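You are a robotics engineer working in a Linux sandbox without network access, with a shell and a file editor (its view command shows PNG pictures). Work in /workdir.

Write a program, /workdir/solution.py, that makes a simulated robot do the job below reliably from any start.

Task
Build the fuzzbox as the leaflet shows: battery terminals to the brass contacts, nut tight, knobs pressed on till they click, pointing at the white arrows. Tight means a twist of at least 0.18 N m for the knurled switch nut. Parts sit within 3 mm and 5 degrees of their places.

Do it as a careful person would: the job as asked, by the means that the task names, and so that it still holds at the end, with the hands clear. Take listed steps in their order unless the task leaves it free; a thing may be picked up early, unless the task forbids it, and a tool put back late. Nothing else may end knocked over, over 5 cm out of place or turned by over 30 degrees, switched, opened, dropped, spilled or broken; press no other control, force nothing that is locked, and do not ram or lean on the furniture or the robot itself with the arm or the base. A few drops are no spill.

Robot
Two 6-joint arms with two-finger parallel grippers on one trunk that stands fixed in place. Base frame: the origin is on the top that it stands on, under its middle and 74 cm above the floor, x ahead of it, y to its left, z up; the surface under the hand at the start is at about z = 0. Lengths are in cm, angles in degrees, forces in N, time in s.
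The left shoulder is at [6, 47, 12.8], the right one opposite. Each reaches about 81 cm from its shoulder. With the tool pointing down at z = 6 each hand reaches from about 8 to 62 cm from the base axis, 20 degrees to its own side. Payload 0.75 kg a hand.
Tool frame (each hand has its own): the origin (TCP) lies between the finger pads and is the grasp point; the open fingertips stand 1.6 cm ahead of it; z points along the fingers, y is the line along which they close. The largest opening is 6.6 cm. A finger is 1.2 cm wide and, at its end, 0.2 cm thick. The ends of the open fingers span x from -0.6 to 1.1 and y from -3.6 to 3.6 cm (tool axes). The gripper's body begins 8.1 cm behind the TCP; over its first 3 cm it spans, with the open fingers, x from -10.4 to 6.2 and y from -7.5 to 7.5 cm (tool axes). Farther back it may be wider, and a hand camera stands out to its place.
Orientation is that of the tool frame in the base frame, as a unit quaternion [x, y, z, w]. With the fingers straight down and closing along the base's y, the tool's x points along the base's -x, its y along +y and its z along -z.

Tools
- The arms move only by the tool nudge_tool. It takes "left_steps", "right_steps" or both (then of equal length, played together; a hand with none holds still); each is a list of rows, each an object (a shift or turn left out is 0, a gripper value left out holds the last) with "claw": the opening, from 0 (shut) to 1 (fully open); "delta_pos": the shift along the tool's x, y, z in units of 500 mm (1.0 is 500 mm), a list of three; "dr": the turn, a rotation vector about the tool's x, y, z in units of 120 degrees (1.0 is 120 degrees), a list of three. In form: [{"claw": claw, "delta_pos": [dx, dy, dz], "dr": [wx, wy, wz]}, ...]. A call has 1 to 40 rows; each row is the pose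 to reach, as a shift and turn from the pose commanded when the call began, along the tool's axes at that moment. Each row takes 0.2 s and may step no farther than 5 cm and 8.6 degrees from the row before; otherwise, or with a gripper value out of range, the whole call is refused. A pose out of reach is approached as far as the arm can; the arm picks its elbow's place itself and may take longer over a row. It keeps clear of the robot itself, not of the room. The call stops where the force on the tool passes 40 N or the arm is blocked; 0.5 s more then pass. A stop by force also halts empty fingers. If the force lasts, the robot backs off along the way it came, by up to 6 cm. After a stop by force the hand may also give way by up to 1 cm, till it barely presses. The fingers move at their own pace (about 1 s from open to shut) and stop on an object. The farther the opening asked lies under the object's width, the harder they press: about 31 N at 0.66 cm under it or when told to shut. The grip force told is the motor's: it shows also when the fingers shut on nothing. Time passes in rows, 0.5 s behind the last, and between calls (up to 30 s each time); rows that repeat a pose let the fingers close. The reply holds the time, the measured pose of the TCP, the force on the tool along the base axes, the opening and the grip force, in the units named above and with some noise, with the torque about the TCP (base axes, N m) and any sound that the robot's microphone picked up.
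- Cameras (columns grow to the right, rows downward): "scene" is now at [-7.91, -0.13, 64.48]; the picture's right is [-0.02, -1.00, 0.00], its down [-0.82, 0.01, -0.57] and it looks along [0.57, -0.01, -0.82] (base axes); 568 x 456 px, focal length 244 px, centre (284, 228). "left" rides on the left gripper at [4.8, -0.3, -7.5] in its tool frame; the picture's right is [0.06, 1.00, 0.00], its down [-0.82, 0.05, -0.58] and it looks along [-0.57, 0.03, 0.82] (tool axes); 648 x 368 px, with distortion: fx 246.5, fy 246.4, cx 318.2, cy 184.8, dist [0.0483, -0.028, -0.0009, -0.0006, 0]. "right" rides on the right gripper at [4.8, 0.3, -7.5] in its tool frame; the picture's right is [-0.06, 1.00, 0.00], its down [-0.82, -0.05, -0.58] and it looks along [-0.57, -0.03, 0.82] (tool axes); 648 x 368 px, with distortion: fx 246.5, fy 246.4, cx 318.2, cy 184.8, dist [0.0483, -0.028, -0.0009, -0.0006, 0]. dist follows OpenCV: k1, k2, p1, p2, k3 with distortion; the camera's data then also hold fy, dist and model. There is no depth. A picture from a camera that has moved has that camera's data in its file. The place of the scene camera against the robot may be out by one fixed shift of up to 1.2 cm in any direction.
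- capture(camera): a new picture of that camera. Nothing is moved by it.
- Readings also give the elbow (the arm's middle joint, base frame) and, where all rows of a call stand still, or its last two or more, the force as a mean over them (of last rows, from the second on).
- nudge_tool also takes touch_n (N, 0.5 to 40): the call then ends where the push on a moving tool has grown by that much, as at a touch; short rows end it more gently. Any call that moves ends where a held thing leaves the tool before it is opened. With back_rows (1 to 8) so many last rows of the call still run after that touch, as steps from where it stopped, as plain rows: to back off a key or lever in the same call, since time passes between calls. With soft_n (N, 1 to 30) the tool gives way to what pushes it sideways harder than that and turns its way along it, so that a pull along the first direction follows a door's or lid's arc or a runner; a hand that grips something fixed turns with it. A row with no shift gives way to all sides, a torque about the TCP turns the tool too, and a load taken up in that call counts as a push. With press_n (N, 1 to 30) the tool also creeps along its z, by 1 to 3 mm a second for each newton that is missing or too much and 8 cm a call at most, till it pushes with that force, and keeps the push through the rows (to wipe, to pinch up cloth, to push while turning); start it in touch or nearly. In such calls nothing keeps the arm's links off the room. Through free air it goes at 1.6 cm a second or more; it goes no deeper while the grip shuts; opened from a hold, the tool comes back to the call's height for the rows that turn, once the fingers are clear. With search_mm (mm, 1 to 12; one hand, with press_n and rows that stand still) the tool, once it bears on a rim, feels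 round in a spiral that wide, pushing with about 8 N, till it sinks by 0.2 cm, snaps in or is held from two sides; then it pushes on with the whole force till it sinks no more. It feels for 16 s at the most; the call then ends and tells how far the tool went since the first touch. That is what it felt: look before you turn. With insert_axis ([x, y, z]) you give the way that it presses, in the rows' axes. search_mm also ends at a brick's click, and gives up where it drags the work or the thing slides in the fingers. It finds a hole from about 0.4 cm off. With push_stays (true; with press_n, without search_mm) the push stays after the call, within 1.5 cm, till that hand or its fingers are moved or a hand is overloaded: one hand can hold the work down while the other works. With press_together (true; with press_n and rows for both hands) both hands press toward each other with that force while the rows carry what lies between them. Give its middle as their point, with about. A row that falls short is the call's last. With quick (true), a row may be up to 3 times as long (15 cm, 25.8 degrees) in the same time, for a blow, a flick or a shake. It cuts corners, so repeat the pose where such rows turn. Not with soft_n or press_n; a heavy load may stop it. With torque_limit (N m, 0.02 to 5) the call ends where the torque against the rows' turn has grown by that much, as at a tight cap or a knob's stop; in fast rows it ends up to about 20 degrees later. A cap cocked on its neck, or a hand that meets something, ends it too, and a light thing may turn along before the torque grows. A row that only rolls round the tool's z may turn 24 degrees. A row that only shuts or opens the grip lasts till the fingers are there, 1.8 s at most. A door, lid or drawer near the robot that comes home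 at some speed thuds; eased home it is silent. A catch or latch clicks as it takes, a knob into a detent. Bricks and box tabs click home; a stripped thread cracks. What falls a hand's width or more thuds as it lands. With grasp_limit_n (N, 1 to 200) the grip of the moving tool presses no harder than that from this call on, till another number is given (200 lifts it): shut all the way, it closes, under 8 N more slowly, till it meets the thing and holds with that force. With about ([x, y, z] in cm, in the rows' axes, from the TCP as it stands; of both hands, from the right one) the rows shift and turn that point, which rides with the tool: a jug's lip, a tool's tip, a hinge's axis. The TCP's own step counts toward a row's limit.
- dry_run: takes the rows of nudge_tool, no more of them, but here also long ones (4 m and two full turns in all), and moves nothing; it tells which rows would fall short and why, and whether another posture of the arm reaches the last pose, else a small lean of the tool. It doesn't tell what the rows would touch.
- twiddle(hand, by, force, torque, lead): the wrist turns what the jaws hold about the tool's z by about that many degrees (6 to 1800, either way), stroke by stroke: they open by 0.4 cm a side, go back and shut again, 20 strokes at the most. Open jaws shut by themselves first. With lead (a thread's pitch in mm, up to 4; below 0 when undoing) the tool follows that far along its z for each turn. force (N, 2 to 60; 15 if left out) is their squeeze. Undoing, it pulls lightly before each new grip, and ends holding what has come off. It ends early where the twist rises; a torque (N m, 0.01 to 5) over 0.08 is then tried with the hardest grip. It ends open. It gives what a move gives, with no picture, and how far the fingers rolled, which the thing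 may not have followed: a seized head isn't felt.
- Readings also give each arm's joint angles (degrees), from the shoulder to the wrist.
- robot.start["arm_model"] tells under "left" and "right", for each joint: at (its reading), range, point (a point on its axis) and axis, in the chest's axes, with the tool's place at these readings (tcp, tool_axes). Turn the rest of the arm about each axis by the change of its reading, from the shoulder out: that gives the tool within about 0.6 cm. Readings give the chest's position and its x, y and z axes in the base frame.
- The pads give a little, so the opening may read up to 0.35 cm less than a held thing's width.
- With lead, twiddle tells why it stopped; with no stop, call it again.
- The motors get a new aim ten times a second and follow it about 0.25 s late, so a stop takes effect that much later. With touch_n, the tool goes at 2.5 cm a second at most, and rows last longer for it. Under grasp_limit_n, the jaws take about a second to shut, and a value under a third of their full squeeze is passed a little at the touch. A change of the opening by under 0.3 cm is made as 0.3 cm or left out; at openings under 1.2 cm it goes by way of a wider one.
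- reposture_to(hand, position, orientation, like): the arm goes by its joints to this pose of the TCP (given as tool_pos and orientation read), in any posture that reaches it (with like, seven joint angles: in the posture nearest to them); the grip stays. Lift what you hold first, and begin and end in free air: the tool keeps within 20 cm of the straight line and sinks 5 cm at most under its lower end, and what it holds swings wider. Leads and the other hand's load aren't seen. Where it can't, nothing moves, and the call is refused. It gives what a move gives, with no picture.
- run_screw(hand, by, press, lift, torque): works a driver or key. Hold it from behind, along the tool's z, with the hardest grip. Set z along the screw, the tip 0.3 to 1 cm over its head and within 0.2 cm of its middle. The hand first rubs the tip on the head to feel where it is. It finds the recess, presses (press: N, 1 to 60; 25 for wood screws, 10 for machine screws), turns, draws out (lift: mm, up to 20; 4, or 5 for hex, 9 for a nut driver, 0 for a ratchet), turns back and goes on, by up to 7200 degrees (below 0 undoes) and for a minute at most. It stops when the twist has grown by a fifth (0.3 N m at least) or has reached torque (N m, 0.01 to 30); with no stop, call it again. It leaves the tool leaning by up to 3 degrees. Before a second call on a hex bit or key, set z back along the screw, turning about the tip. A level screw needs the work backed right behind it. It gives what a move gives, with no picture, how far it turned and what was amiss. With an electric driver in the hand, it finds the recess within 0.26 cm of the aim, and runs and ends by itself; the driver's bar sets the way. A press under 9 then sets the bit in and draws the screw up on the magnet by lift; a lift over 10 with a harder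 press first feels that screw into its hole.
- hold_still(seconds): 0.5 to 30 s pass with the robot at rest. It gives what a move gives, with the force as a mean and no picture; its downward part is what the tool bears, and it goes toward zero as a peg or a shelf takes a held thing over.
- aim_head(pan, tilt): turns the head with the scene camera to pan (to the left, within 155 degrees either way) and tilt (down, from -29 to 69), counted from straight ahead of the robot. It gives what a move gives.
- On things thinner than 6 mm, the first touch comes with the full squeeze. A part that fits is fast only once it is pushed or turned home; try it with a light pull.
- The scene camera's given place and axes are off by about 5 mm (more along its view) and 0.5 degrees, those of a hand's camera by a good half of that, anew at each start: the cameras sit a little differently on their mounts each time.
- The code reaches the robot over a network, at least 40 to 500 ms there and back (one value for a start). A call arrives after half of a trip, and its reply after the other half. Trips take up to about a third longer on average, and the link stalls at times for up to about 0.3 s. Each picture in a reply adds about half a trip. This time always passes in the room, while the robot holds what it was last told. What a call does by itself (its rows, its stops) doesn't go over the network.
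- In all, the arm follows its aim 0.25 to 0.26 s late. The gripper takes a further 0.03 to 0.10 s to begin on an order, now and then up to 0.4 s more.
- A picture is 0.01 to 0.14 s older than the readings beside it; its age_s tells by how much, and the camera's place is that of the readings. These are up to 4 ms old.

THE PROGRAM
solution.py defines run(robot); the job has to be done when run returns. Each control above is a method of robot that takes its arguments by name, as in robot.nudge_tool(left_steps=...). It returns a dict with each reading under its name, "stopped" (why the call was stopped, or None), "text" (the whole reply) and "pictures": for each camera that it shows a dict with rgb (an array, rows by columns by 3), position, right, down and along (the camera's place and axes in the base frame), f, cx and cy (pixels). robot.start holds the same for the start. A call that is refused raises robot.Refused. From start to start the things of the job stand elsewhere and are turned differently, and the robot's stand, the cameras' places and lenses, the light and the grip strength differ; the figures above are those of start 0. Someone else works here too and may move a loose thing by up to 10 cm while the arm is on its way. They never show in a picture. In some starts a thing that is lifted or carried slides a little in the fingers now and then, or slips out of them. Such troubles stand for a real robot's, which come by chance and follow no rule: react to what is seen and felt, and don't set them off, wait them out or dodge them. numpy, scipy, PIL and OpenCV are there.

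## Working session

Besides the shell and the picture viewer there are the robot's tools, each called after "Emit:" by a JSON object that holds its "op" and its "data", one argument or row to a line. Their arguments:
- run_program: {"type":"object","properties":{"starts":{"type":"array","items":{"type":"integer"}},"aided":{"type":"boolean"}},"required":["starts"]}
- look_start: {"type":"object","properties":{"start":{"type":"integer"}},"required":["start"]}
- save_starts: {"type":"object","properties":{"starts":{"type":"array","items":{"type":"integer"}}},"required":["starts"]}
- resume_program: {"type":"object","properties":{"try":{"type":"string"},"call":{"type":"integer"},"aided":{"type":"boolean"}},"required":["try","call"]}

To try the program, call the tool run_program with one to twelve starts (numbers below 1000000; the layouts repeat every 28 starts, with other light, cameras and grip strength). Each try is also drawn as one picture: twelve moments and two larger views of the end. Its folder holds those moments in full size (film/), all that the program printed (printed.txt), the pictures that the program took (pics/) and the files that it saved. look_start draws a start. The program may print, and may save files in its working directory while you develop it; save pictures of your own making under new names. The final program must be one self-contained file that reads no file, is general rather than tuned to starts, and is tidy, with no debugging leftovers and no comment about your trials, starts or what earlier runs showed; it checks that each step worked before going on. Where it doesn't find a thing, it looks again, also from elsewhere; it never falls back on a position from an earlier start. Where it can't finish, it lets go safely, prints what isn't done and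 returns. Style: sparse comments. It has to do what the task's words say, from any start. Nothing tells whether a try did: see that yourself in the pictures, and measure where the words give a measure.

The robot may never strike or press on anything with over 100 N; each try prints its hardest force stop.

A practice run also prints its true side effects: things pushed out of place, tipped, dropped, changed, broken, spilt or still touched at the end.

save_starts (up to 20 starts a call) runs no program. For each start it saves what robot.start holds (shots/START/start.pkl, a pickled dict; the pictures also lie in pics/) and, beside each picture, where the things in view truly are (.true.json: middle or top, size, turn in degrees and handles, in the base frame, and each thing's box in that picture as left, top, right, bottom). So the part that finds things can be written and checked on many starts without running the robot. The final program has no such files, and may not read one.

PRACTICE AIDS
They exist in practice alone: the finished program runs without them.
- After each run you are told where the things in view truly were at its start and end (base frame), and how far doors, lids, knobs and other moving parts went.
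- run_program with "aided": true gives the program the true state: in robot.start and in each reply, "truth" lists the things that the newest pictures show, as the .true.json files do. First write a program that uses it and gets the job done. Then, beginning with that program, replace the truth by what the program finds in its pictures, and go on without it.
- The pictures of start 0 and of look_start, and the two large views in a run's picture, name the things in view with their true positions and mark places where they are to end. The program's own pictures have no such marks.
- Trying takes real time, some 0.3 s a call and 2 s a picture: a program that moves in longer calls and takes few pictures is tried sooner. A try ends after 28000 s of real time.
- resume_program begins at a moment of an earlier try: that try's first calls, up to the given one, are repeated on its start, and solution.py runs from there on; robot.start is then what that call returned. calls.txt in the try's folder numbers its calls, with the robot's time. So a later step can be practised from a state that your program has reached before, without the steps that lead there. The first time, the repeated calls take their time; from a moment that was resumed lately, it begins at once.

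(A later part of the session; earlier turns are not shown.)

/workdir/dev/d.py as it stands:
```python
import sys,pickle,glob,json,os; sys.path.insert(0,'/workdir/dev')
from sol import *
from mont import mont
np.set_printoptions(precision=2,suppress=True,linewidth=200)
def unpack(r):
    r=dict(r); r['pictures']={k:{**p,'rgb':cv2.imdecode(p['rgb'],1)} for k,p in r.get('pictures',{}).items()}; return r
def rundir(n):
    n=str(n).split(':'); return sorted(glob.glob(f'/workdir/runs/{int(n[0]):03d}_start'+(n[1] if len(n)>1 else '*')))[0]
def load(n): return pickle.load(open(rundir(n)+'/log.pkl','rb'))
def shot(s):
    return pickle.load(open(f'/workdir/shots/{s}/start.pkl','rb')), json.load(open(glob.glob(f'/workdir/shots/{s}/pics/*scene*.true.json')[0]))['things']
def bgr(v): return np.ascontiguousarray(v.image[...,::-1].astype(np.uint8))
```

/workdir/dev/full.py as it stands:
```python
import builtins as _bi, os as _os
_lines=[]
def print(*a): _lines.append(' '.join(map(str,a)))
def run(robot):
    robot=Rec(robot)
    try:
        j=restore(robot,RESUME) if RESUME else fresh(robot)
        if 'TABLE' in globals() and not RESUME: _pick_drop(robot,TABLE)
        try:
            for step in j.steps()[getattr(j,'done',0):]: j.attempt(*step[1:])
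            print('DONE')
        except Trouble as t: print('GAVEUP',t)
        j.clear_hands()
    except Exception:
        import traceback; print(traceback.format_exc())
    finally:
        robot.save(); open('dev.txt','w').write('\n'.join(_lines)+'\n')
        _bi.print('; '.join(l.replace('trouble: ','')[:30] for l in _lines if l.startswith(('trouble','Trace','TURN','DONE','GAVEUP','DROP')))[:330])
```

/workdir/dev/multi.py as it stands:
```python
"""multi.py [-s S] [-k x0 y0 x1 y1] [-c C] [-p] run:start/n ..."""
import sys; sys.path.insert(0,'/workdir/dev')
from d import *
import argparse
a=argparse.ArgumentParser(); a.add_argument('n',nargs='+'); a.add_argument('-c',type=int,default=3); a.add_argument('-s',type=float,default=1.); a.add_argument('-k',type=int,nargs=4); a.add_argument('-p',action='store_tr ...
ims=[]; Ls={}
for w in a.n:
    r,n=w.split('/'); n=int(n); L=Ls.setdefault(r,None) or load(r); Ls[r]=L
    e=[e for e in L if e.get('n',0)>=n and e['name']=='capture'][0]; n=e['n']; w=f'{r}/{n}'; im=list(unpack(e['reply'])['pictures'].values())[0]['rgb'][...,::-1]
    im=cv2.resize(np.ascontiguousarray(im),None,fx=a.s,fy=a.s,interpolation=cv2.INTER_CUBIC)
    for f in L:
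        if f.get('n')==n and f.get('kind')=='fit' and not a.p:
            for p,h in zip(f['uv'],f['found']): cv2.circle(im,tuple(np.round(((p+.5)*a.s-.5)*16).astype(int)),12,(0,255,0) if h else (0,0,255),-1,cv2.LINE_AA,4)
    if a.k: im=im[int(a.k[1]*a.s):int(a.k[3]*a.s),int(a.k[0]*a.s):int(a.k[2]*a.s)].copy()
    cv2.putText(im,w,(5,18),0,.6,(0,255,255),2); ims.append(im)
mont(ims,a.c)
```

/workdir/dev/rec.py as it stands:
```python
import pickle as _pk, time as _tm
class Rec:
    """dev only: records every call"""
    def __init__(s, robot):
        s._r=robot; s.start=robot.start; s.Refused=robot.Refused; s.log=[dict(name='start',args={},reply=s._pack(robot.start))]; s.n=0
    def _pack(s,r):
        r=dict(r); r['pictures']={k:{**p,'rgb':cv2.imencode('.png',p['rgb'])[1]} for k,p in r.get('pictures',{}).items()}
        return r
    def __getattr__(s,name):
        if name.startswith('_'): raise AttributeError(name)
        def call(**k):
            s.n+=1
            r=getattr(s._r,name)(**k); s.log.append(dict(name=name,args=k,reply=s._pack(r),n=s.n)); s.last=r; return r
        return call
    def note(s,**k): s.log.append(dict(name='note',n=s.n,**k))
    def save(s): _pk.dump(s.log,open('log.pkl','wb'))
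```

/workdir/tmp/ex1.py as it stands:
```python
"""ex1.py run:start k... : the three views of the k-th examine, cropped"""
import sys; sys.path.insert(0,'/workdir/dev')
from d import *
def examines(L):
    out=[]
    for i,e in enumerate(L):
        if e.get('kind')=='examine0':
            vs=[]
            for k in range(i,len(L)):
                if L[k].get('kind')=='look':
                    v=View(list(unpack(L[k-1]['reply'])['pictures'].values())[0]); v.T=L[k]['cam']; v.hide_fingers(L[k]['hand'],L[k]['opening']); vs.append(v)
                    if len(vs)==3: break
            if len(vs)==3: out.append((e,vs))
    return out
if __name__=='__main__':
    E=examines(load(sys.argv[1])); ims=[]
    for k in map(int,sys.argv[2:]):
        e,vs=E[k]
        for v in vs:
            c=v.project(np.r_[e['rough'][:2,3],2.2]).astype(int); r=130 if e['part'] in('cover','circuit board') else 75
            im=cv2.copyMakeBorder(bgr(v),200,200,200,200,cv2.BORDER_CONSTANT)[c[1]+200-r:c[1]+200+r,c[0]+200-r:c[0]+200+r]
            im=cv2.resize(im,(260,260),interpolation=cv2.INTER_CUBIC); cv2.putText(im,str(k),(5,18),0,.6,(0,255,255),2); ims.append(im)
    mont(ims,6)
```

```bash
cd /workdir && grep -n "trouble\|EXAMINE\|CHECKPOINT\|DROP\|drop" runs/058_start79/dev.txt | cut -c1-150 | head -40; grep -n "trouble\|EXAMINE\|CHECKPOINT\|DROP\|drop" runs/058_start83/dev.txt | cut -c1-150 | head -40
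```

```text
1:cwd /workdir/runs/058_start79 drops [('knob', 0.07), ('knob', 0.6)]
30:CHECKPOINT a call 31 base [26.98  4.56  1.33] -89.3
67:CHECKPOINT bat call 58 base [27.1   4.44  1.35] -89.1
81:CHECKPOINT home call 69 base [27.08  4.42  1.35] -89.0
122:CHECKPOINT cir call 97 base [27.23  4.59  1.35] -88.6
167:CHECKPOINT cov call 127 base [27.2   4.54  1.35] -88.6
180:trouble: stopped in row 3 (left hand): the held thing left the tool; the commanded pose is now the measured one
196:EXAMINE nut True [38.1  10.63  1.13] yaw 19 up [-0. -0.  1.]
232:CHECKPOINT nut call 181 base [27.16  4.49  1.39] -88.9
322:CHECKPOINT tight call 268 base [26.68  4.37  1.4 ] -93.4
335:DROP knob 0.07 [27.02 10.05  7.49] None
337:trouble: injected: the held thing left the tool
351:EXAMINE knob True [33.48  4.71  2.87] yaw 84 up [-0.02 -0.01 -1.  ]
357:trouble: the knob is not where it was
370:EXAMINE knob True [33.52  4.72  2.85] yaw 57 up [-0.03 -0.02 -1.  ]
376:trouble: the knob is not where it was
389:EXAMINE knob True [33.51  4.7   2.86] yaw 77 up [-0.02  0.   -1.  ]
395:trouble: the knob is not where it was
408:EXAMINE knob True [33.52  4.73  2.85] yaw 69 up [-0.03 -0.01 -1.  ]
436:EXAMINE knob True [38.15  4.06  2.82] yaw 100 up [-0.03 -0.01 -1.  ]
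464:EXAMINE knob True [38.12 15.11  2.1 ] yaw -179 up [-0.42 -0.91 -0.01]
492:EXAMINE knob True [37.96 16.31  1.13] yaw 115 up [-0.01  0.03  1.  ]
502:DROP knob 0.6 [34.62 14.64  7.54] None
504:trouble: injected: the held thing left the tool
518:EXAMINE knob True [36.1  15.42  1.12] yaw 160 up [0.   0.02 1.  ]
571:CHECKPOINT k0 call 512 base [26.58  4.42  1.28] -93.6
583:EXAMINE knob True [36.3  -6.38  1.12] yaw 68 up [-0.    0.02  1.  ]
634:CHECKPOINT k1 call 563 base [26.68  4.53  1.27] -93.2
647:EXAMINE knob True [ 39.64 -16.91   1.17] yaw -11 up [-0.01  0.04  1.  ]
698:CHECKPOINT k2 call 612 base [26.5   4.33  1.28] -93.8
710:CHECKPOINT end call 615 base [26.54  4.37  1.28] -93.3
1:cwd /workdir/runs/058_start83 drops [('knob', 0.22)]
24:CHECKPOINT a call 25 base [27.39  3.74  1.45] -90.2
61:CHECKPOINT bat call 50 base [27.48  3.73  1.34] -90.2
75:CHECKPOINT home call 61 base [27.47  3.72  1.34] -90.3
119:CHECKPOINT cir call 92 base [27.52  3.72  1.33] -90.3
164:CHECKPOINT cov call 121 base [27.55  3.64  1.33] -90.4
200:CHECKPOINT nut call 146 base [27.51  3.64  1.36] -90.6
296:CHECKPOINT tight call 238 base [27.02  3.4   1.38] -96.4
308:DROP knob 0.22 [29.98  6.54  7.59] None
310:trouble: injected: the held thing left the tool
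325:EXAMINE knob True [42.23 -9.91  1.25] yaw -62 up [-0.02  0.03  1.  ]
358:CHECKPOINT k0 call 292 base [26.92  3.57  1.33] -96.2
371:EXAMINE knob True [ 40.25 -17.7    1.29] yaw -90 up [-0.02  0.03  1.  ]
421:CHECKPOINT k1 call 339 base [26.9   3.64  1.33] -96.3
436:EXAMINE knob False [ 23.84 -13.76   2.2 ] yaw 91 up [-0.32  0.95 -0.06]
442:EXAMINE knob False [30.74  4.74  3.33] yaw -27 up [ 0.54 -0.3  -0.79]
447:EXAMINE knob False [ 24.5  -20.58   3.01] yaw -98 up [ 0.13 -0.6  -0.79]
454:EXAMINE knob False [ 24.39 -13.63   2.89] yaw -74 up [ 0.6  -0.45 -0.66]
460:EXAMINE knob False [31.73  4.11  2.1 ] yaw 9 up [-0.57 -0.82 -0.  ]
467:EXAMINE knob False [25.81 -3.8   6.03] yaw -72 up [-0.98 -0.16  0.08]
473:EXAMINE knob False [30.76  4.32  3.44] yaw -135 up [-0.73 -0.21 -0.66]
477:EXAMINE knob False [19.62 16.07  2.8 ] yaw 152 up [-0.01  0.01 -1.  ]
486:EXAMINE knob False [29.65 35.39  1.16] yaw -95 up [-0.   -1.    0.01]
491:EXAMINE knob False [22.63 33.55  1.77] yaw 55 up [-0.98 -0.21  0.01]
496:EXAMINE knob False [47.   31.52  1.02] yaw -175 up [-1.    0.05 -0.  ]
497:trouble: the knob is not in sight
509:EXAMINE knob False [45.12 50.13 13.4 ] yaw 84 up [ 0.19  0.23 -0.95]
517:EXAMINE knob False [ 27.81 -13.77   2.83] yaw -59 up [ 0.58 -0.56 -0.59]
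523:EXAMINE knob False [31.7   4.83  2.87] yaw -42 up [ 0.07  0.04 -1.  ]
528:EXAMINE knob False [ 25.47 -20.8    1.66] yaw -61 up [0.37 0.43 0.83]
535:EXAMINE knob False [ 25.63 -14.17   2.  ] yaw 92 up [-0.65 -0.61  0.45]
541:EXAMINE knob False [30.83  4.44  1.9 ] yaw 172 up [0.68 0.41 0.6 ]
548:EXAMINE knob False [25.99 -2.49  6.04] yaw -6 up [1.   0.06 0.  ]
554:EXAMINE knob False [30.89  4.04  6.47] yaw -171 up [ 0.   -0.04 -1.  ]
559:EXAMINE knob False [24.59  0.97 13.71] yaw 95 up [0.96 0.01 0.29]
567:EXAMINE knob False [30.73 35.38  1.1 ] yaw -94 up [-0.5  -0.87 -0.01]
572:EXAMINE knob False [19.68 17.12  2.81] yaw 40 up [ 0.02 -0.   -1.  ]
576:EXAMINE knob False [22.96 33.68  1.76] yaw 62 up [-0.98 -0.19  0.  ]
581:EXAMINE knob False [46.76 33.22  1.3 ] yaw 173 up [ 0.99 -0.11  0.03]
582:trouble: the knob is not in sight
```

```bash
cd /workdir && sed -n '422,436p;498,509p;583,602p' runs/058_start83/dev.txt | cut -c1-130; grep -n "def spots" -A48 src/3b_plan.py
```

```text
[340] t=567.1 R  [ 27. -35.  20.] y30 err [-0.06  0.03 -0.05] [-0.1  0.3  0.1] f [3.6 3.5 1.5] w 3.31   
[341] t=570.8 L  [27.62  2.94 14.83] y30 err [ 0.08 -0.01 -0.11] [ 0.1 -0.1 -0.2] f [-3.1  8.2 -2.6] w 6.58   
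  [342] left cover ok  n=190 sh=0.88 su=1.3 [ 0.11  0.    0.13  0.08 -0.22  0.05]
  [342] left knob BAD n=15 sh=0.31 su=3.9 [  0.22   0.68   0.19  -7.82   0.73 -12.92]
[343] t=574.1 L  [27.61  1.93 14.83] y-30 err [-0.11 -0.07  0.05] [-0.2  0.1  0.3] f [-2.9  6.3 -2. ] w 6.58   
  [344] left cover ok  n=187 sh=0.96 su=1.2 [ 0.08  0.05 -0.04  0.06 -0.01  0.01]
  [344] left knob BAD n=16 sh=0.29 su=2.8 [ -0.04   0.33   0.75 -10.58  -3.25  -1.83]
[345] t=577.5 L  [27. 35. 20.] y-30 err [0.06 0.02 0.09] [-0.  -0.  -0.1] f [ 4.  -2.7  1.7] w 6.58   
[347] t=581.5 L  [33.    1.77 20.19] y-59 err [-0.11 -0.03 -0.06] [-0.   0.1  0.1] f [-4.7  7.7 -4. ] w 6.58   
[349] t=585.2 L  [27. 35. 20.] y-30 err [ 0.1  -0.08  0.2 ] [ 0.2 -0.  -0.3] f [ 3.4 -3.6  1. ] w 6.58   
[351] t=591.5 R  [ 26.73 -11.54   9.42] y-100 err [0.19 0.08 0.23] [ 0.1 -0.  -0.2] f [-3.  -6.7 -0.5] w 3.31   
[352] R grip 6.6 -> 6.6 f [ 0.  -0.1 -0.8]  
[355] t=600.9 R  [ 26.73 -15.26   9.42] y100 err [0.09 0.09 0.16] [ 0.1  0.1 -0.1] f [-3.2 -2.4  0.1] w 6.6   
[357] t=605.2 R  [ 24.51 -13.4    9.42] y0 err [0.05 0.15 0.16] [ 0.2 -0.4  0.1] f [-1.2 -3.7 -1.3] w 6.6   
EXAMINE knob False [ 23.84 -13.76   2.2 ] yaw 91 up [-0.32  0.95 -0.06]
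[469] t=954.5 L  [27. 35. 20.] y-30 err [-0.04  0.01 -0.15] [-0.   0.   0.1] f [ 0.1  0.7 -3.2] w 6.58   
[470] t=958.2 L  [27.64  2.89 14.83] y30 err [-0.18  0.09  0.02] [-0.1  0.1  0.1] f [-3.8  7.5 -2.6] w 6.58   
  [471] left cover ok  n=196 sh=0.88 su=1.0 [ 0.08 -0.02  0.09  0.03 -0.18 -0.02]
  [471] left knob BAD n=14 sh=0.30 su=3.9 [ 0.25  0.53  0.53 -8.83  2.49 13.32]
[472] t=961.7 L  [27.62  1.89 14.83] y-30 err [-0.02 -0.03  0.04] [-0.1  0.   0.2] f [-2.9  8.2 -2.4] w 6.58   
  [473] left cover ok  n=187 sh=0.94 su=0.9 [ 0.01  0.06 -0.04  0.06  0.07 -0.04]
  [473] left knob BAD n=16 sh=0.39 su=3.6 [-0.08  0.68  0.19 -3.95  0.2  13.17]
[474] t=965.2 L  [27. 35. 20.] y-30 err [0.04 0.04 0.08] [ 0.1  0.4 -0.2] f [ 4.2 -2.9  1.6] w 6.58   
[476] t=968.4 L  [44.3  48.56  8.49] y2 err [ 0.17 -0.12  0.05] [ 0.   0.  -0.2] f [-5.8 -0.4  0.2] w 6.58   
[478] t=969.8 L  [44.3  48.56  8.49] y2 err [ 0.03 -0.01 -0.06] [-0.1  0.   0. ] f [ 5.7  0.4 -0.1] w 6.58   
[480] t=971.3 L  [43.41 48.6   8.32] y-0 err [-0.07 -0.04  0.05] [ 0.2 -0.1  0.1] f [ 5.2 -0.4 -0.1] w 6.58   
EXAMINE knob False [45.12 50.13 13.4 ] yaw 84 up [ 0.19  0.23 -0.95]
[613] t=1388.5 L  [27. 35. 20.] y-30 err [-0.03  0.04  0.05] [ 0.3 -0.  -0.2] f [ 0.5  0.1 -3.2] w 6.58   
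[614] t=1392.2 L  [27.64  2.87 14.83] y30 err [-0.14  0.01 -0.19] [0.1 0.3 0.2] f [-3.9  8.  -3.3] w 6.58   
  [615] left cover ok  n=196 sh=0.86 su=0.9 [ 0.04 -0.03  0.08  0.01 -0.13  0.02]
  [615] left knob BAD n=17 sh=0.31 su=4.5 [  0.29   0.36   0.88 -12.6   -0.74 -15.27]
[616] t=1395.5 L  [27.63  1.87 14.83] y-30 err [-0.08  0.04 -0.04] [-0.1  0.   0.1] f [-2.5  5.9 -1. ] w 6.58   
  [617] left cover ok  n=179 sh=0.96 su=0.8 [ 0.03  0.01 -0.05  0.02  0.04  0.03]
  [617] left knob BAD n=18 sh=0.35 su=4.4 [ -0.32   0.41   0.69  -9.23   3.78 -16.48]
[618] t=1399.0 L  [27. 35. 20.] y-30 err [-0.18  0.15 -0.04] [0.1 0.3 0.2] f [ 2.9 -3.1  0.8] w 6.58   
[620] t=1402.2 R  [ 44.   -45.44   8.49] y2 err [-0.19 -0.01  0.17] [ 0.2 -0.3 -0.2] f [-4.6 -0.2  0. ] w 6.6   
[622] t=1403.5 R  [ 44.   -45.44   8.49] y2 err [-0.08  0.04  0.11] [ 0.2 -0.2 -0.2] f [-5.5 -0.3 -0.9] w 6.6   
[624] t=1405.0 R  [ 43.11 -45.4    8.32] y0 err [0.07 0.17 0.14] [ 0.1 -0.3  0.1] f [ 4.7  0.4 -0.1] w 6.6   
EXAMINE knob False [ 39.64 -44.67  13.62] yaw 121 up [-0.8   0.52 -0.31]
[626] t=1414.8 R  [ 45.01 -45.4    9.96] y1 err [-0.    0.08 -0.  ] [-0.3 -0.   0.2] f [-4.4  0.6 -1.1] w 6.6   
  [627] right knob BAD n=0 sh=0.00 su=0.0 [0. 0. 0. 0. 0. 0.]
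[628] t=1417.7 R  [ 27. -35.  20.] y30 err [ 0.31 -0.11 -0.12] [-0.  -0.1 -0. ] f [-0.2  0.1 -2.9] w 6.6   
[629] t=1421.3 L  [33.    1.74 20.19] y-59 err [-0.09 -0.05  0.13] [ 0.1  0.  -0.1] f [-4.1  7.6 -3.7] w 6.58   
[631] t=1425.0 L  [27. 35. 20.] y-30 err [-0.33  0.09  0.  ] [ 0.2  0.3 -0.2] f [ 4.  -2.8  1.8] w 6.58   
[633] t=1431.4 R  [ 26.73 -11.54   9.42] y-100 err [0.05 0.   0.  ] [-0.1 -0.1  0. ] f [-3.4 -6.7 -0.9] w 6.6   
[636] t=1439.4 R  [ 26.73 -15.26   9.42] y100 err [ 0.02 -0.01 -0.01] [-0.1  0.2  0. ] f [-3.1 -3.6 -1.1] w 6.6   
[638] t=1443.8 R  [ 24.51 -13.4    9.42] y0 err [-0.09 -0.04 -0.01] [-0.  -0.2 -0.1] f [-0.7 -5.5 -0.6] w 6.6   
47:    def spots(self, name, far_edge=np.inf, leeway=1.3):
48-        """Middle and long direction of each patch that may be the named thing, likeliest first."""
49-        area, spots = {"base": 100, "cover": 110, "circuit board": 45, "battery": 10, "nut": 8, "knob": 4}[name], []
50-        for cells in self.patches(name):
51-            xy = self.CORNER + self.CELL * cells
52-            middle, (width, length), angle = cv2.minAreaRect(xy.astype(np.float32))
53-            misfit = abs(np.log(len(cells) * self.CELL ** 2 / area))
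54-            if name in ("nut", "knob"):
55-                at = tuple(cells.T)
56-                misfit += max(0, abs(np.log((length + .2) / (width + .2))) - .4) + .6 * (1 - self.mat[at].mean())
57-                misfit += 2 * (np.median(self.warm[at]) > .3)
58-                misfit += .8 * ((np.percentile(self.light[at], 20) < -.27) != (name == "knob"))
59-            if misfit < leeway and middle[0] < far_edge:
60-                spots.append((misfit, np.array(middle), angle + 90 * (length > width)))
61-        return [spot[1:] for spot in sorted(spots, key=lambda spot: spot[0])]
62-
63-    def far_edge(self):
64-        return self.CORNER[0] + self.CELL * np.flatnonzero(self.mat.sum(1) > 50).max(initial=0)
65-
66-    def cells(self, xy):
67-        return np.clip(np.round((xy - self.CORNER) / self.CELL).astype(int), 0, np.subtract(self.SHAPE, 1))
68-
69-    def free_places(self, part):
70-        """Level poses on the mat, each with the room that a part would have round it there."""
71-        own = np.zeros(self.SHAPE, np.uint8)
72-        fill_hull(own, self.cells(self.shadow(part.corners()))[:, ::-1])
73-        free = self.mat * (~self.odd | (cv2.dilate(own, np.ones((9, 9), np.uint8)) > 0))
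74-        room = self.CELL * cv2.distanceTransform(free, cv2.DIST_L2, 3)
75-        spine = np.outer(np.linspace(-.5, .5, 5), (part.size[0], 0, 0))
76-        places = [flat(*xy, yaw=yaw) for xy in self.CORNER + 10 * self.CELL * np.argwhere(room[::10, ::10] > 3)
77-                  for yaw in range(0, 360, 30)]
78-        return [(T, room[tuple(self.cells(apply(T, spine)[:, :2]).T)].min() - part.size[1] / 2) for T in places]
79-
80-    def shadow(self, points):
81-        return (self.eye + (points - self.eye) * (self.eye[2] - self.level) / (self.eye[2] - points[:, 2:]))[:, :2]
82-
83-
84-# ---------------------------------------------------------------- fallen parts
85-
86-def skin(model, count=700):
87-    """Patches spread evenly over a model's painted surface: their places, their areas as outward vectors, their paints."""
88-    hulls = {solid: ConvexHull(np.vstack([solid.low, solid.high])) for solid in model if solid.paint != PAINT["any"]}
89-    faces = [(hull.points[face], plane[:3], solid.paint)
90-             for solid, hull in hulls.items() for face, plane in zip(hull.simplices, hull.equations)]
91-    corners, normals, paints = map(np.array, zip(*faces))
92-    areas = np.cumsum(norm(np.cross(corners[:, 1] - corners[:, 0], corners[:, 2] - corners[:, 0]))) / 2
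93-    i = np.searchsorted(areas, (np.arange(count) + .5) / count * areas[-1])
94-    shares = np.diff(np.sort(np.outer(np.arange(count), (.7549, .5698)) % 1), prepend=0, append=1)
95-    points, normals = (shares[..., None] * corners[i]).sum(1), normals[i]
```

```bash
cd /workdir && sed -n '603,660p' runs/058_start83/dev.txt | grep -v "^\[" | cut -c1-130 | head -30; sed -n 1,46p src/3b_plan.py; python3 dev/multi.py -s 1.3 -c 2 -p 58:83/346 58:83/619 
```

```text
EXAMINE knob False [ 24.45 -13.82   3.  ] yaw -59 up [ 0.28 -0.53 -0.8 ]
EXAMINE knob True [31.78  4.78  2.84] yaw -47 up [ 0.05 -0.   -1.  ]
TURN kno r w2 41>32 t177>104 goal [39.18  2.    2.38]
  [656] right knob ok  n=22 sh=0.58 su=2.5 [-0.27  0.1   0.26 -0.65 -0.2  -0.07]
  [661] right knob BAD n=5 sh=0.16 su=3.4 [-0.08  0.22  0.02 -0.89 -0.26 -0.24]
  [661] right knob BAD n=7 sh=0.22 su=0.7 [-0.07  0.24  0.01 -0.77 -0.35  0.  ]
trouble: the knob is not where it was
  [666] left cover BAD n=189 sh=0.91 su=7.7 [ 0.07 -0.48  0.02 -0.33  0.08 -2.22]
  [666] left cover ok  n=188 sh=0.90 su=2.2 [ 0.1  -0.48  0.09 -0.01 -0.15 -2.58]
  [666] left knob BAD n=12 sh=0.29 su=3.1 [ 0.18  0.85  0.14 -3.53 -1.07  4.47]
  [668] left cover ok  n=190 sh=0.95 su=1.0 [-0.08  0.04 -0.04  0.01  0.17 -0.05]
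  [668] left knob BAD n=14 sh=0.31 su=2.6 [-0.01  0.75  0.19 -2.16 -2.08 -2.77]
EXAMINE knob False [ 44.69 -51.93   5.36] yaw -176 up [ 0.06 -0.14 -0.99]
  [681] right knob BAD n=0 sh=0.00 su=0.0 [ 0.  0.  0.  0.  0. -0.]
EXAMINE knob False [ 29.16 -13.79   1.94] yaw 122 up [-0.62 -0.56  0.54]
EXAMINE knob True [31.79  4.75  1.15] yaw -159 up [-0.02  0.05  1.  ]
  [705] left knob ok  n=36 sh=0.60 su=1.5 [ 0.04  0.04  0.15 -0.32 -0.05 -1.03]
  [709] left knob ok  n=34 sh=0.55 su=1.7 [ 0.07 -0.01  0.06  0.37 -1.34  0.45]
  [712] left knob ok  n=40 sh=0.93 su=1.3 [-0.06 -0.   -0.16 -1.12 -0.14  1.02]
class Plan:
    """A view laid out as seen from above, in which things are told apart by colour and size."""

    CELL, CORNER, SHAPE = .2, np.array([2., -46.]), (300, 480)
    GRID = CORNER + CELL * np.moveaxis(np.indices(SHAPE), 0, -1)

    def __init__(self, view, level):
        seen = apply(inv(view.T), np.dstack([self.GRID, np.full(self.SHAPE, level)]))
        uv = view.pixels(seen)
        self.eye, self.level = view.T[:3, 3], level
        self.shown = view.shows(uv) & (seen[..., 2] > .5 * norm(seen))
        tones = tone(cv2.GaussianBlur(sample(view.image, uv), (0, 0), .6))
        bluish = self.shown & (tones[..., 1] < -.2) & (tones[..., 2] < .2) & (tones[..., 0] > 3.8)
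        if bluish.sum() > 500:
            tones += TONE[PAINT["mat"]] - np.median(tones[bluish], 0)
        self.light, self.warm, self.green = np.moveaxis(tones, -1, 0)
        matted = self.shown & (abs(self.warm - TONE[PAINT["mat"], 1]) < .24) & (abs(self.green - .05) < .14)
        self.mat = np.zeros(self.SHAPE, np.uint8)
        pieces = [piece for piece in self.pieces(matted, 5) if len(piece) > 1000]
        if pieces:
            fill_hull(self.mat, np.vstack(pieces)[:, ::-1])
        around = cv2.medianBlur(np.clip(40 * self.light, 0, 255).astype(np.uint8), 41) / 40
        self.light = self.light - around
        self.dark = (self.light < -.4) & (self.warm > -.45)
        self.odd = (cv2.erode(self.mat, np.ones((5, 5), np.uint8)) > 0) & (~matted | self.dark)

    @staticmethod
    def pieces(mask, least_width=2, join=1):
        mask = cv2.morphologyEx(mask.astype(np.uint8), cv2.MORPH_CLOSE, np.ones((join, join), np.uint8))
        count, labels = cv2.connectedComponents(cv2.morphologyEx(mask, cv2.MORPH_OPEN, np.ones((least_width,) * 2)))
        return [np.argwhere(labels == i) for i in range(1, count)]

    def patches(self, name):
        coloured = {"cover": (self.warm > .9) & (self.green < .27),
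                    "battery": (self.warm > .4) & (self.green > .28),
                    "circuit board": (self.warm < .3) & (self.green > .35)}
        if name in coloured:
            return self.pieces(coloured[name] & self.shown, 3, 7)
        taken = np.zeros(self.SHAPE, np.uint8)
        for other in coloured:
            for cells in self.patches(other):
                if len(cells) > 100:
                    fill_hull(taken, cells[:, ::-1])
        mask = self.odd | self.dark & (name == "knob")
        return self.pieces(mask & self.shown & (cv2.dilate(taken, np.ones((7, 7), np.uint8)) == 0), 4, 5)
```

View /workdir/tmp/a.png

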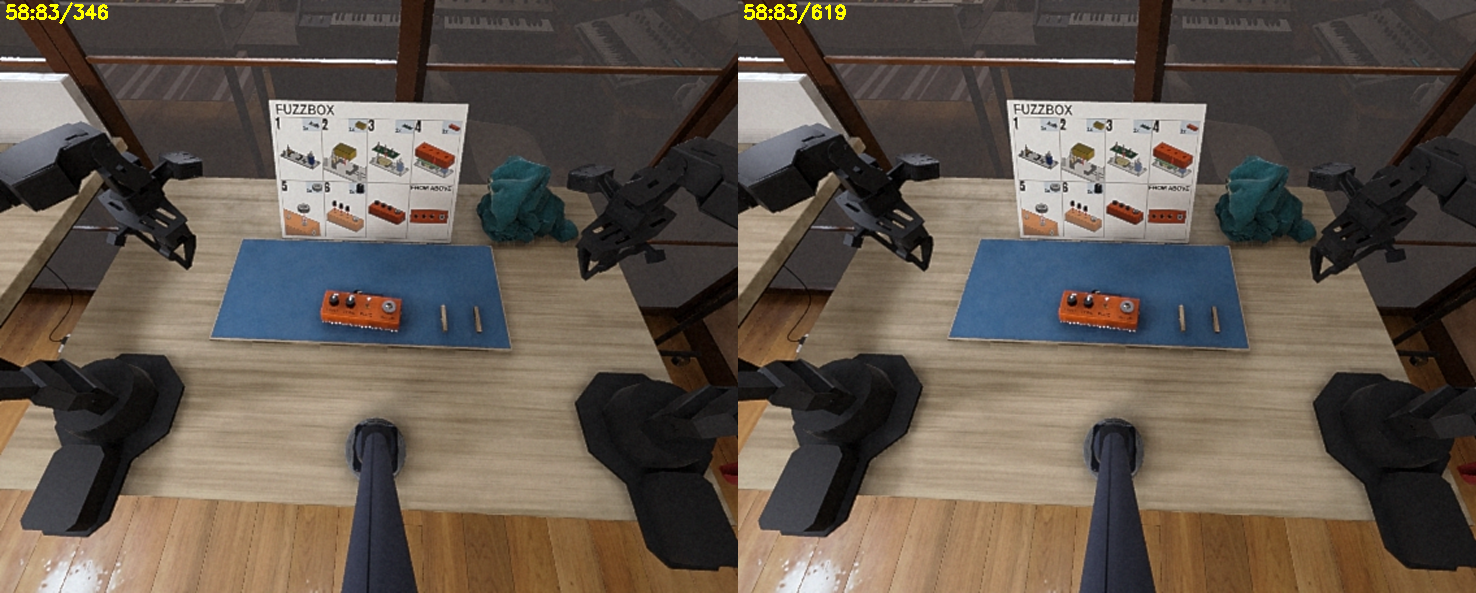

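```bash
cd /workdir && sed -n '351,357p;370,376p;408,420p' runs/058_start79/dev.txt | cut -c1-130; N=$(sed -n '351,357p' runs/058_start79/dev.txt | grep BAD | head -1 | sed 's/ *\[\([0-9]*\)\].*/\1/'); M=$(sed -n '370,376p' runs/058_start79/dev.txt | grep BAD | head -1 | sed 's/ *\[\([0-9]*\)\].*/\1/'); python3 dev/multi.py -s 2 -k 200 60 450 280 -c 4 58:79/$N 58:79/$M 58:83/656 58:83/661
```

```text
EXAMINE knob True [33.48  4.71  2.87] yaw 84 up [-0.02 -0.01 -1.  ]
[300] t=579.6 L  [27. 35. 20.] y-30 err [-0.   -0.03 -0.09] [-0. -0.  0.] f [ 3.4 -3.1  0.5] w 6.6   
TURN kno l w2 37>40 t179>104 goal [35.29 18.41  2.38]
[303] t=590.3 L  [33.93  4.7   5.83] y173 err [-0.04  0.04 -0.32] [0.2 0.4 0.2] f [ 10.6 -11.9  -0.4] w 3.3   
  [304] left knob BAD n=21 sh=0.28 su=4.2 [-0.16  0.41 -0.43  0.88 -1.12 -0.1 ]
  [304] left knob BAD n=22 sh=0.31 su=2.8 [-0.12  0.5  -0.45  2.96 -3.   -0.14]
trouble: the knob is not where it was
EXAMINE knob True [33.52  4.72  2.85] yaw 57 up [-0.03 -0.02 -1.  ]
[321] t=640.4 L  [27. 35. 20.] y-30 err [-0.02  0.03  0.03] [ 0.  -0.3  0.2] f [ 4.2 -3.   1.2] w 6.6   
TURN kno l w2 38>40 t178>104 goal [37.59 14.71  2.38]
[324] t=651.3 L  [33.97  4.73  5.8 ] y175 err [-0.05 -0.04 -0.08] [ 0.1  0.  -0. ] f [  8.5 -10.   -0.2] w 3.3   
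  [325] left knob BAD n=23 sh=0.34 su=4.8 [ 0.08  0.42 -0.51 -1.14 -2.29 -0.06]
  [325] left knob BAD n=22 sh=0.37 su=4.4 [ 0.14  0.91 -0.92 -1.47  1.95 -0.51]
trouble: the knob is not where it was
EXAMINE knob True [33.52  4.73  2.85] yaw 69 up [-0.03 -0.01 -1.  ]
[363] t=759.7 L  [27. 35. 20.] y-30 err [ 0.02 -0.1   0.1 ] [ 0.  -0.2 -0. ] f [ 3.4 -3.9  1.4] w 6.6   
TURN kno l w2 2>2 t178>178 goal [38.03  4.    2.83]
[365] t=768.1 L  [33.75  4.85  5.86] y15 err [-0.08 -0.02 -0.01] [ 0.1  0.1 -0.2] f [ 0.9 -1.3  2.9] w 3.3   
  [366] left knob ok  n=33 sh=0.70 su=3.0 [-0.17 -0.17 -0.37 -0.1   0.18  0.02]
[367] t=769.8 Ls [33.66  4.8   4.48] y15 err [0.05 0.01 0.07] [-0.1  0.3  0.1] f [ 1.2 -1.6  3.1] w 3.3   
[368] t=771.0 Ls [33.66  4.79  3.38] y15 err [0.01 0.01 0.06] [-0.1  0.3  0.2] f [ 1.4 -0.4  2.6] w 3.3   
  [369] left knob ok  n=32 sh=0.64 su=1.4 [-0.04 -0.01  0.02  0.24  0.86  0.03]
[370] L grip 0.0 -> 1.8 f [-0.4  0.  -0.7]  
[371] t=774.7 L  [33.69  4.85  5.44] y16 err [ 0.04 -0.01 -0.14] [-0.  -0.1 -0. ] f [-0.3  0.2 -2.3] w 1.8   
  [372] left knob ok  n=26 sh=1.00 su=1.3 [ 0.06  0.08  0.11 -2.08  1.13 -0.34]
  hold knob pad at [-0.06 -0.09 -0.19] up [0.02 0.01 1.  ]
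[373] t=778.0 L  [38.25  4.02  5.87] y-0 err [0.02 0.02 0.09] [-0.   0.1  0.1] f [ 0.7 -3.3  3.3] w 1.8   
```

View /workdir/tmp/a.png

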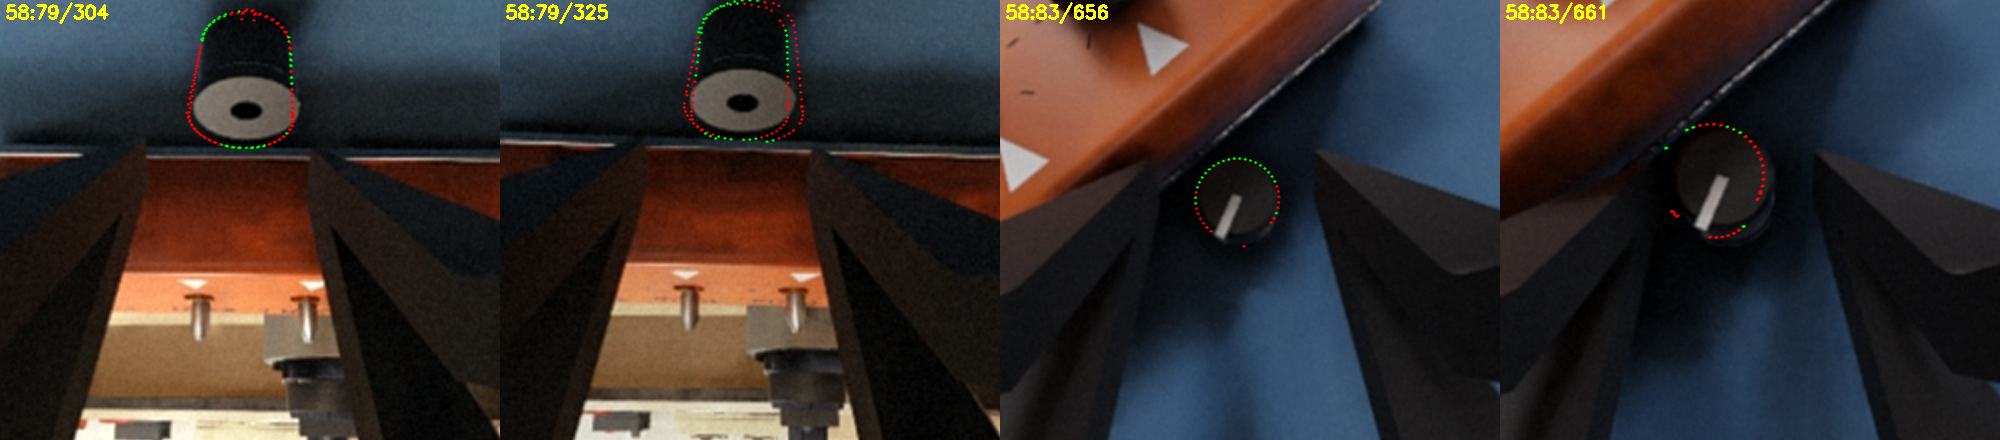

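```bash
cd /workdir && grep -n "examine\|Fallen\|note(" dev/build.py dev/instr*.py 2>/dev/null | cut -c1-220; ls dev; sed -n '96,190p' src/3b_plan.py
```

```text
ba.py
build.py
cp.py
d.py
dbg.py
drop.py
ed.py
f28.py
full.py
hooks.py
lib0.py
mont.py
multi.py
quiet.py
rec.py
refit.py
show.py
sol.py
sum.sh
vis.py
x1.py
x10.py
x11.py
x12.py
x13.py
x14.py
x15.py
x16.py
x2.py
x3.py
x4.py
x5.py
x6.py
x7.py
x8.py
x9.py
    bare = np.all([((points + .002 * normals) @ solid.normals.T - solid.offsets).max(1) > 0 for solid in hulls], 0)
    return points[bare], normals[bare] * areas[-1] / count, paints[i][bare]


def paint_gains(view, others, ground):
    """For every other pixel: how much better each paint explains it than what is known to be there, and how far that is."""
    tones = view.tone[::2, ::2]
    uv = 2 * np.moveaxis(np.indices(tones.shape[:2])[::-1], 0, -1)
    depth, paint = (a.reshape(tones.shape[:2]) for a in cast(others, view.T[:3, 3], view.rays(uv)))
    matted = ground(view.on_level(uv, MAT_Z)[:, :2]).reshape(depth.shape) > 0
    paint = np.where(np.isfinite(depth), paint, np.where(matted, PAINT["mat"], PAINT["wood"]))
    seen = np.pad(view.free[::2, ::2][1:-1, 1:-1], 1)
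    mat = tones[seen & (paint == PAINT["mat"])]
    if len(mat) > 3000:
        tones = tones + TONE[PAINT["mat"]] - np.median(mat, 0)
    match = 1 / (1 + ((tones - TONE[:, None, None]) ** 2 / TONE_VAR[:, None, None]) @ (.04, .1, .1))
    known = np.take_along_axis(match, paint[None], 0)
    match[SHINY] = .7
    return (match - known) * seen, depth


def sightings(part, view, others, ground):
    """Places where a view shows a patch of about a part's colour and size, the plainest first."""
    gains = paint_gains(view, others, ground)[0][part.model[0].paint]
    points = np.dstack([Plan.GRID, ground(Plan.GRID) + part.size[2] / 2])
    plan = sample(np.maximum(gains, 0), view.project(points) / 2)[..., 0] * (norm(points - view.T[:3, 3]) < 42)
    middle, surround = (cv2.GaussianBlur(plan, (0, 0), k * part.size[1] / Plan.CELL) for k in (.3, .8))
    patch = middle - 1.5 * surround
    peaks = (patch > .1) & (patch == cv2.dilate(patch, np.ones((21, 21))))
    return Plan.GRID[peaks][np.argsort(-patch[peaks])]


def grounded(part, T, ground):
    return raised(T, ground - part.vertices(T)[:, 2].min())


class Fallen:
    """Finds how a part lies, flat, on a side or propped up: by its colours in several views, then by its edges."""

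    FLIPS = [pose(R=rot(turn)) for turn in np.vstack([np.zeros(3), 180 * np.eye(3)])]
    LYING, PROPPED = np.array([1, 1, .01, .01, .01, 1]), np.ones(6)

    def __init__(self, part, views, others, near, ground):
        self.part, self.views, self.others, self.rng = part, views, others, np.random.default_rng(0)
        self.to_origin, self.skin = flat(z=-part.size[2] / 2), skin(part.model)
        self.gains = [paint_gains(view, others, ground) for view in views]
        places = [flat(*xy, ground(xy), self.rng.uniform(0, 360))
                  for xy in self.rng.normal(near, 1 + part.size[0] / 5, (96, 2))]
        families = [([T @ flat(z=part.size[2] / 2) for T in places[:32]], self.LYING),
                    ([T @ pose((0, 0, part.size[1] / 2), rot([90, 0, 0])) for T in places[:32]], self.LYING),
                    ([T @ pose((0, 0, 1.5), Rotation.random(None, self.rng).as_matrix()) for T in places], self.PROPPED)]
        middles = [(self.evolve(np.array(seeds), freedom), freedom) for seeds, freedom in families]
        fits = [self.refine(middle @ flip, freedom) for middle, freedom in middles for flip in self.FLIPS]
        self.merit, _, self.T = max(fits, key=lambda fit: fit[0] + fit[1])

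    def score(self, poses):
        (points, areas, paints), total = self.skin, 0
        mirrors_ground = np.isin(paints, SHINY) & (poses[:, 2, :3] @ unit(areas).T < .4)
        for view, (gains, depth) in zip(self.views, self.gains):
            T = (inv(view.T) @ poses).swapaxes(1, 2)
            seen = points @ T[:, :3, :3] + T[:, 3:, :3]
            pixels = np.maximum(-(areas @ T[:, :3, :3] * seen).sum(2), 0) / seen[..., 2] ** 3 * view.focal.prod()
            u, v = np.moveaxis(np.clip(view.pixels(seen) / 2 + .5, 0, np.subtract(depth.shape[::-1], 1)).astype(int), -1, 0)
            total += (pixels * gains[paints, v, u] * (seen[..., 2] < depth[v, u] + .3) * ~mirrors_ground).sum(1) / 25
        return total

    def evolve(self, poses, freedom):
        """The pose of the part's middle that scores best after rounds of flips, spins and ever smaller random steps."""
        vertices = self.part.vertices(self.to_origin)
        for size in np.geomspace(1.5, .05, 30):
            spin = flat(yaw=self.rng.uniform(0, 360) * self.part.round)
            brood = poses[:, None] @ np.array([*self.FLIPS, spin, *[np.eye(4)] * 11])
            steps = size * freedom * self.rng.normal(size=(len(poses), 11, 6)) * self.rng.random((len(poses), 11, 1))
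            brood[:, 5:, :3, :3] = rot(40 * steps[..., 3:].reshape(-1, 3)).reshape(-1, 11, 3, 3) @ brood[:, 5:, :3, :3]
            brood[:, 5:, :3, 3] += steps[..., :3]
            brood[..., 2, 3] = np.maximum(brood[..., 2, 3], -(brood[..., 2, :3] @ vertices.T).min(2))
            scores = self.score(brood.reshape(-1, 4, 4) @ self.to_origin).reshape(len(poses), -1)
            fittest = np.argsort(-scores.max(1))[:max(8, len(poses) * 9 // 10)]
            poses = brood[fittest, scores[fittest].argmax(1)]
        return poses[0]

    def refine(self, middle, freedom):
        T, between_views = middle @ self.to_origin, spread(.05, .05, .05, .5, .5, .5)
        A = adjoint(pose(-middle[:3, 3]) @ T)
        covariance = A @ spread(*freedom * (.25, .25, .25, 5, 5, 5)) @ A.T
        for view in 2 * self.views:
            fit = Fit(view, self.part.model, T, covariance + between_views, self.others, [0])
            T, covariance = fit.T, np.linalg.inv(np.linalg.inv(covariance + between_views) + fit.info)
        merit = sum(Fit(view, self.part.model, T, between_views, self.others, [0]).merit for view in self.views)
        return merit, self.score(T[None])[0], T
```

```bash
cd /workdir && grep -n -i "examine\|Fallen" dev/dbg.py dev/hooks.py dev/full.py dev/rec.py | cut -c1-260; grep -l "Fallen" tmp/*.py; grep -c "EXAMINE knob" runs/05[5-8]_*/dev.txt | grep -v ":0"
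```

```text
dev/hooks.py:52:_ex=Bench.examine
dev/hooks.py:53:def _examine(s,part):
dev/hooks.py:54:    s.robot.note(kind='examine0',part=part.name,idx=s.parts.index(part),rough=part.T,all=[None if p.local is None else p.T for p in s.parts])
dev/hooks.py:55:    r=_ex(s,part); print('EXAMINE',part.name,r,part.T[:3,3],'yaw %.0f'%heading(part.T),'up',part.T[2,:3]); return r
dev/hooks.py:56:Bench.examine=_examine
tmp/lk3.py
tmp/lk4.py
runs/055_start16/dev.txt:82
runs/055_start17/dev.txt:5
runs/056_start16/dev.txt:3
runs/057_start56/dev.txt:3
runs/058_start72/dev.txt:5
runs/058_start75/dev.txt:5
runs/058_start79/dev.txt:10
runs/058_start83/dev.txt:32
```

```bash
cd /workdir && cat tmp/lk4.py | cut -c1-240; grep -n "note(" dev/hooks.py | cut -c1-250
```

```text
import sys,time,re; sys.path.insert(0,'/workdir/tmp')
from ex1 import *
parts=kit(Belief())
for a in sys.argv[1:]:
    r,_,ks=a.partition('/'); L=load(r); E=examines(L); pl=Plan(View([unpack(e['reply']) for e in L if e['name']=='capture' and e['args']['camera']=='scene'][-1]['pictures']['scene']),2.2); ground=lambda p:MAT_Z*pl.mat[tuple(np.moveaxis(pl.c
    for k in map(int,ks.split(',')) if ks else range(len(E)):
        e,vs=E[k]; part=parts[e['idx']]; others=[(p.model,T) for p,T in zip(parts,e['all']) if T is not None and p is not part]
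        rough=np.r_[e['rough'][:2,3],2.2]
        f=Fallen(part,vs,others,rough[:2],ground); T=f.T; mid=apply(T,(0,0,part.size[2]/2))
        fits=[Fit(v,part.model,T,spread(.05,.05,.05,.5,.5,.5),others,[0]) for v in vs]
        print(r,k,part.name[:3],'E%.0f L%.0f'%(f.merit,f.score(T[None])[0]),[(int(x.count),round(float(x.share),2)) for x in fits],mid.round(1),T[2,:3].round(1),flush=True)
6:    rb.note(kind='fit',part=part.name,idx=self.parts.index(part),side=view.arm.side,good=good,uv=uv.astype(np.float32),found=getattr(fit,'found',[]),rel=inv(view.T)@fit.T,prior=inv(view.T)@part.T,info=fit.info,q=view.arm.q,way=view.arm.way,cam=view
39:        self.robot.note(kind='move',side=self.side,q0=q0,q=self.q,way0=way0,way=self.way,aim=self.solve(self.sent,self.q),err=np.r_[e,a],clock=r.get('clock'),force=self.force,trim=self.trim.copy(),opts=k)
54:    s.robot.note(kind='examine0',part=part.name,idx=s.parts.index(part),rough=part.T,all=[None if p.local is None else p.T for p in s.parts])
59:    v=_lk(s); s.robot.note(kind='look',cam=v.T,hand=s.T,opening=s.opening); return v
```

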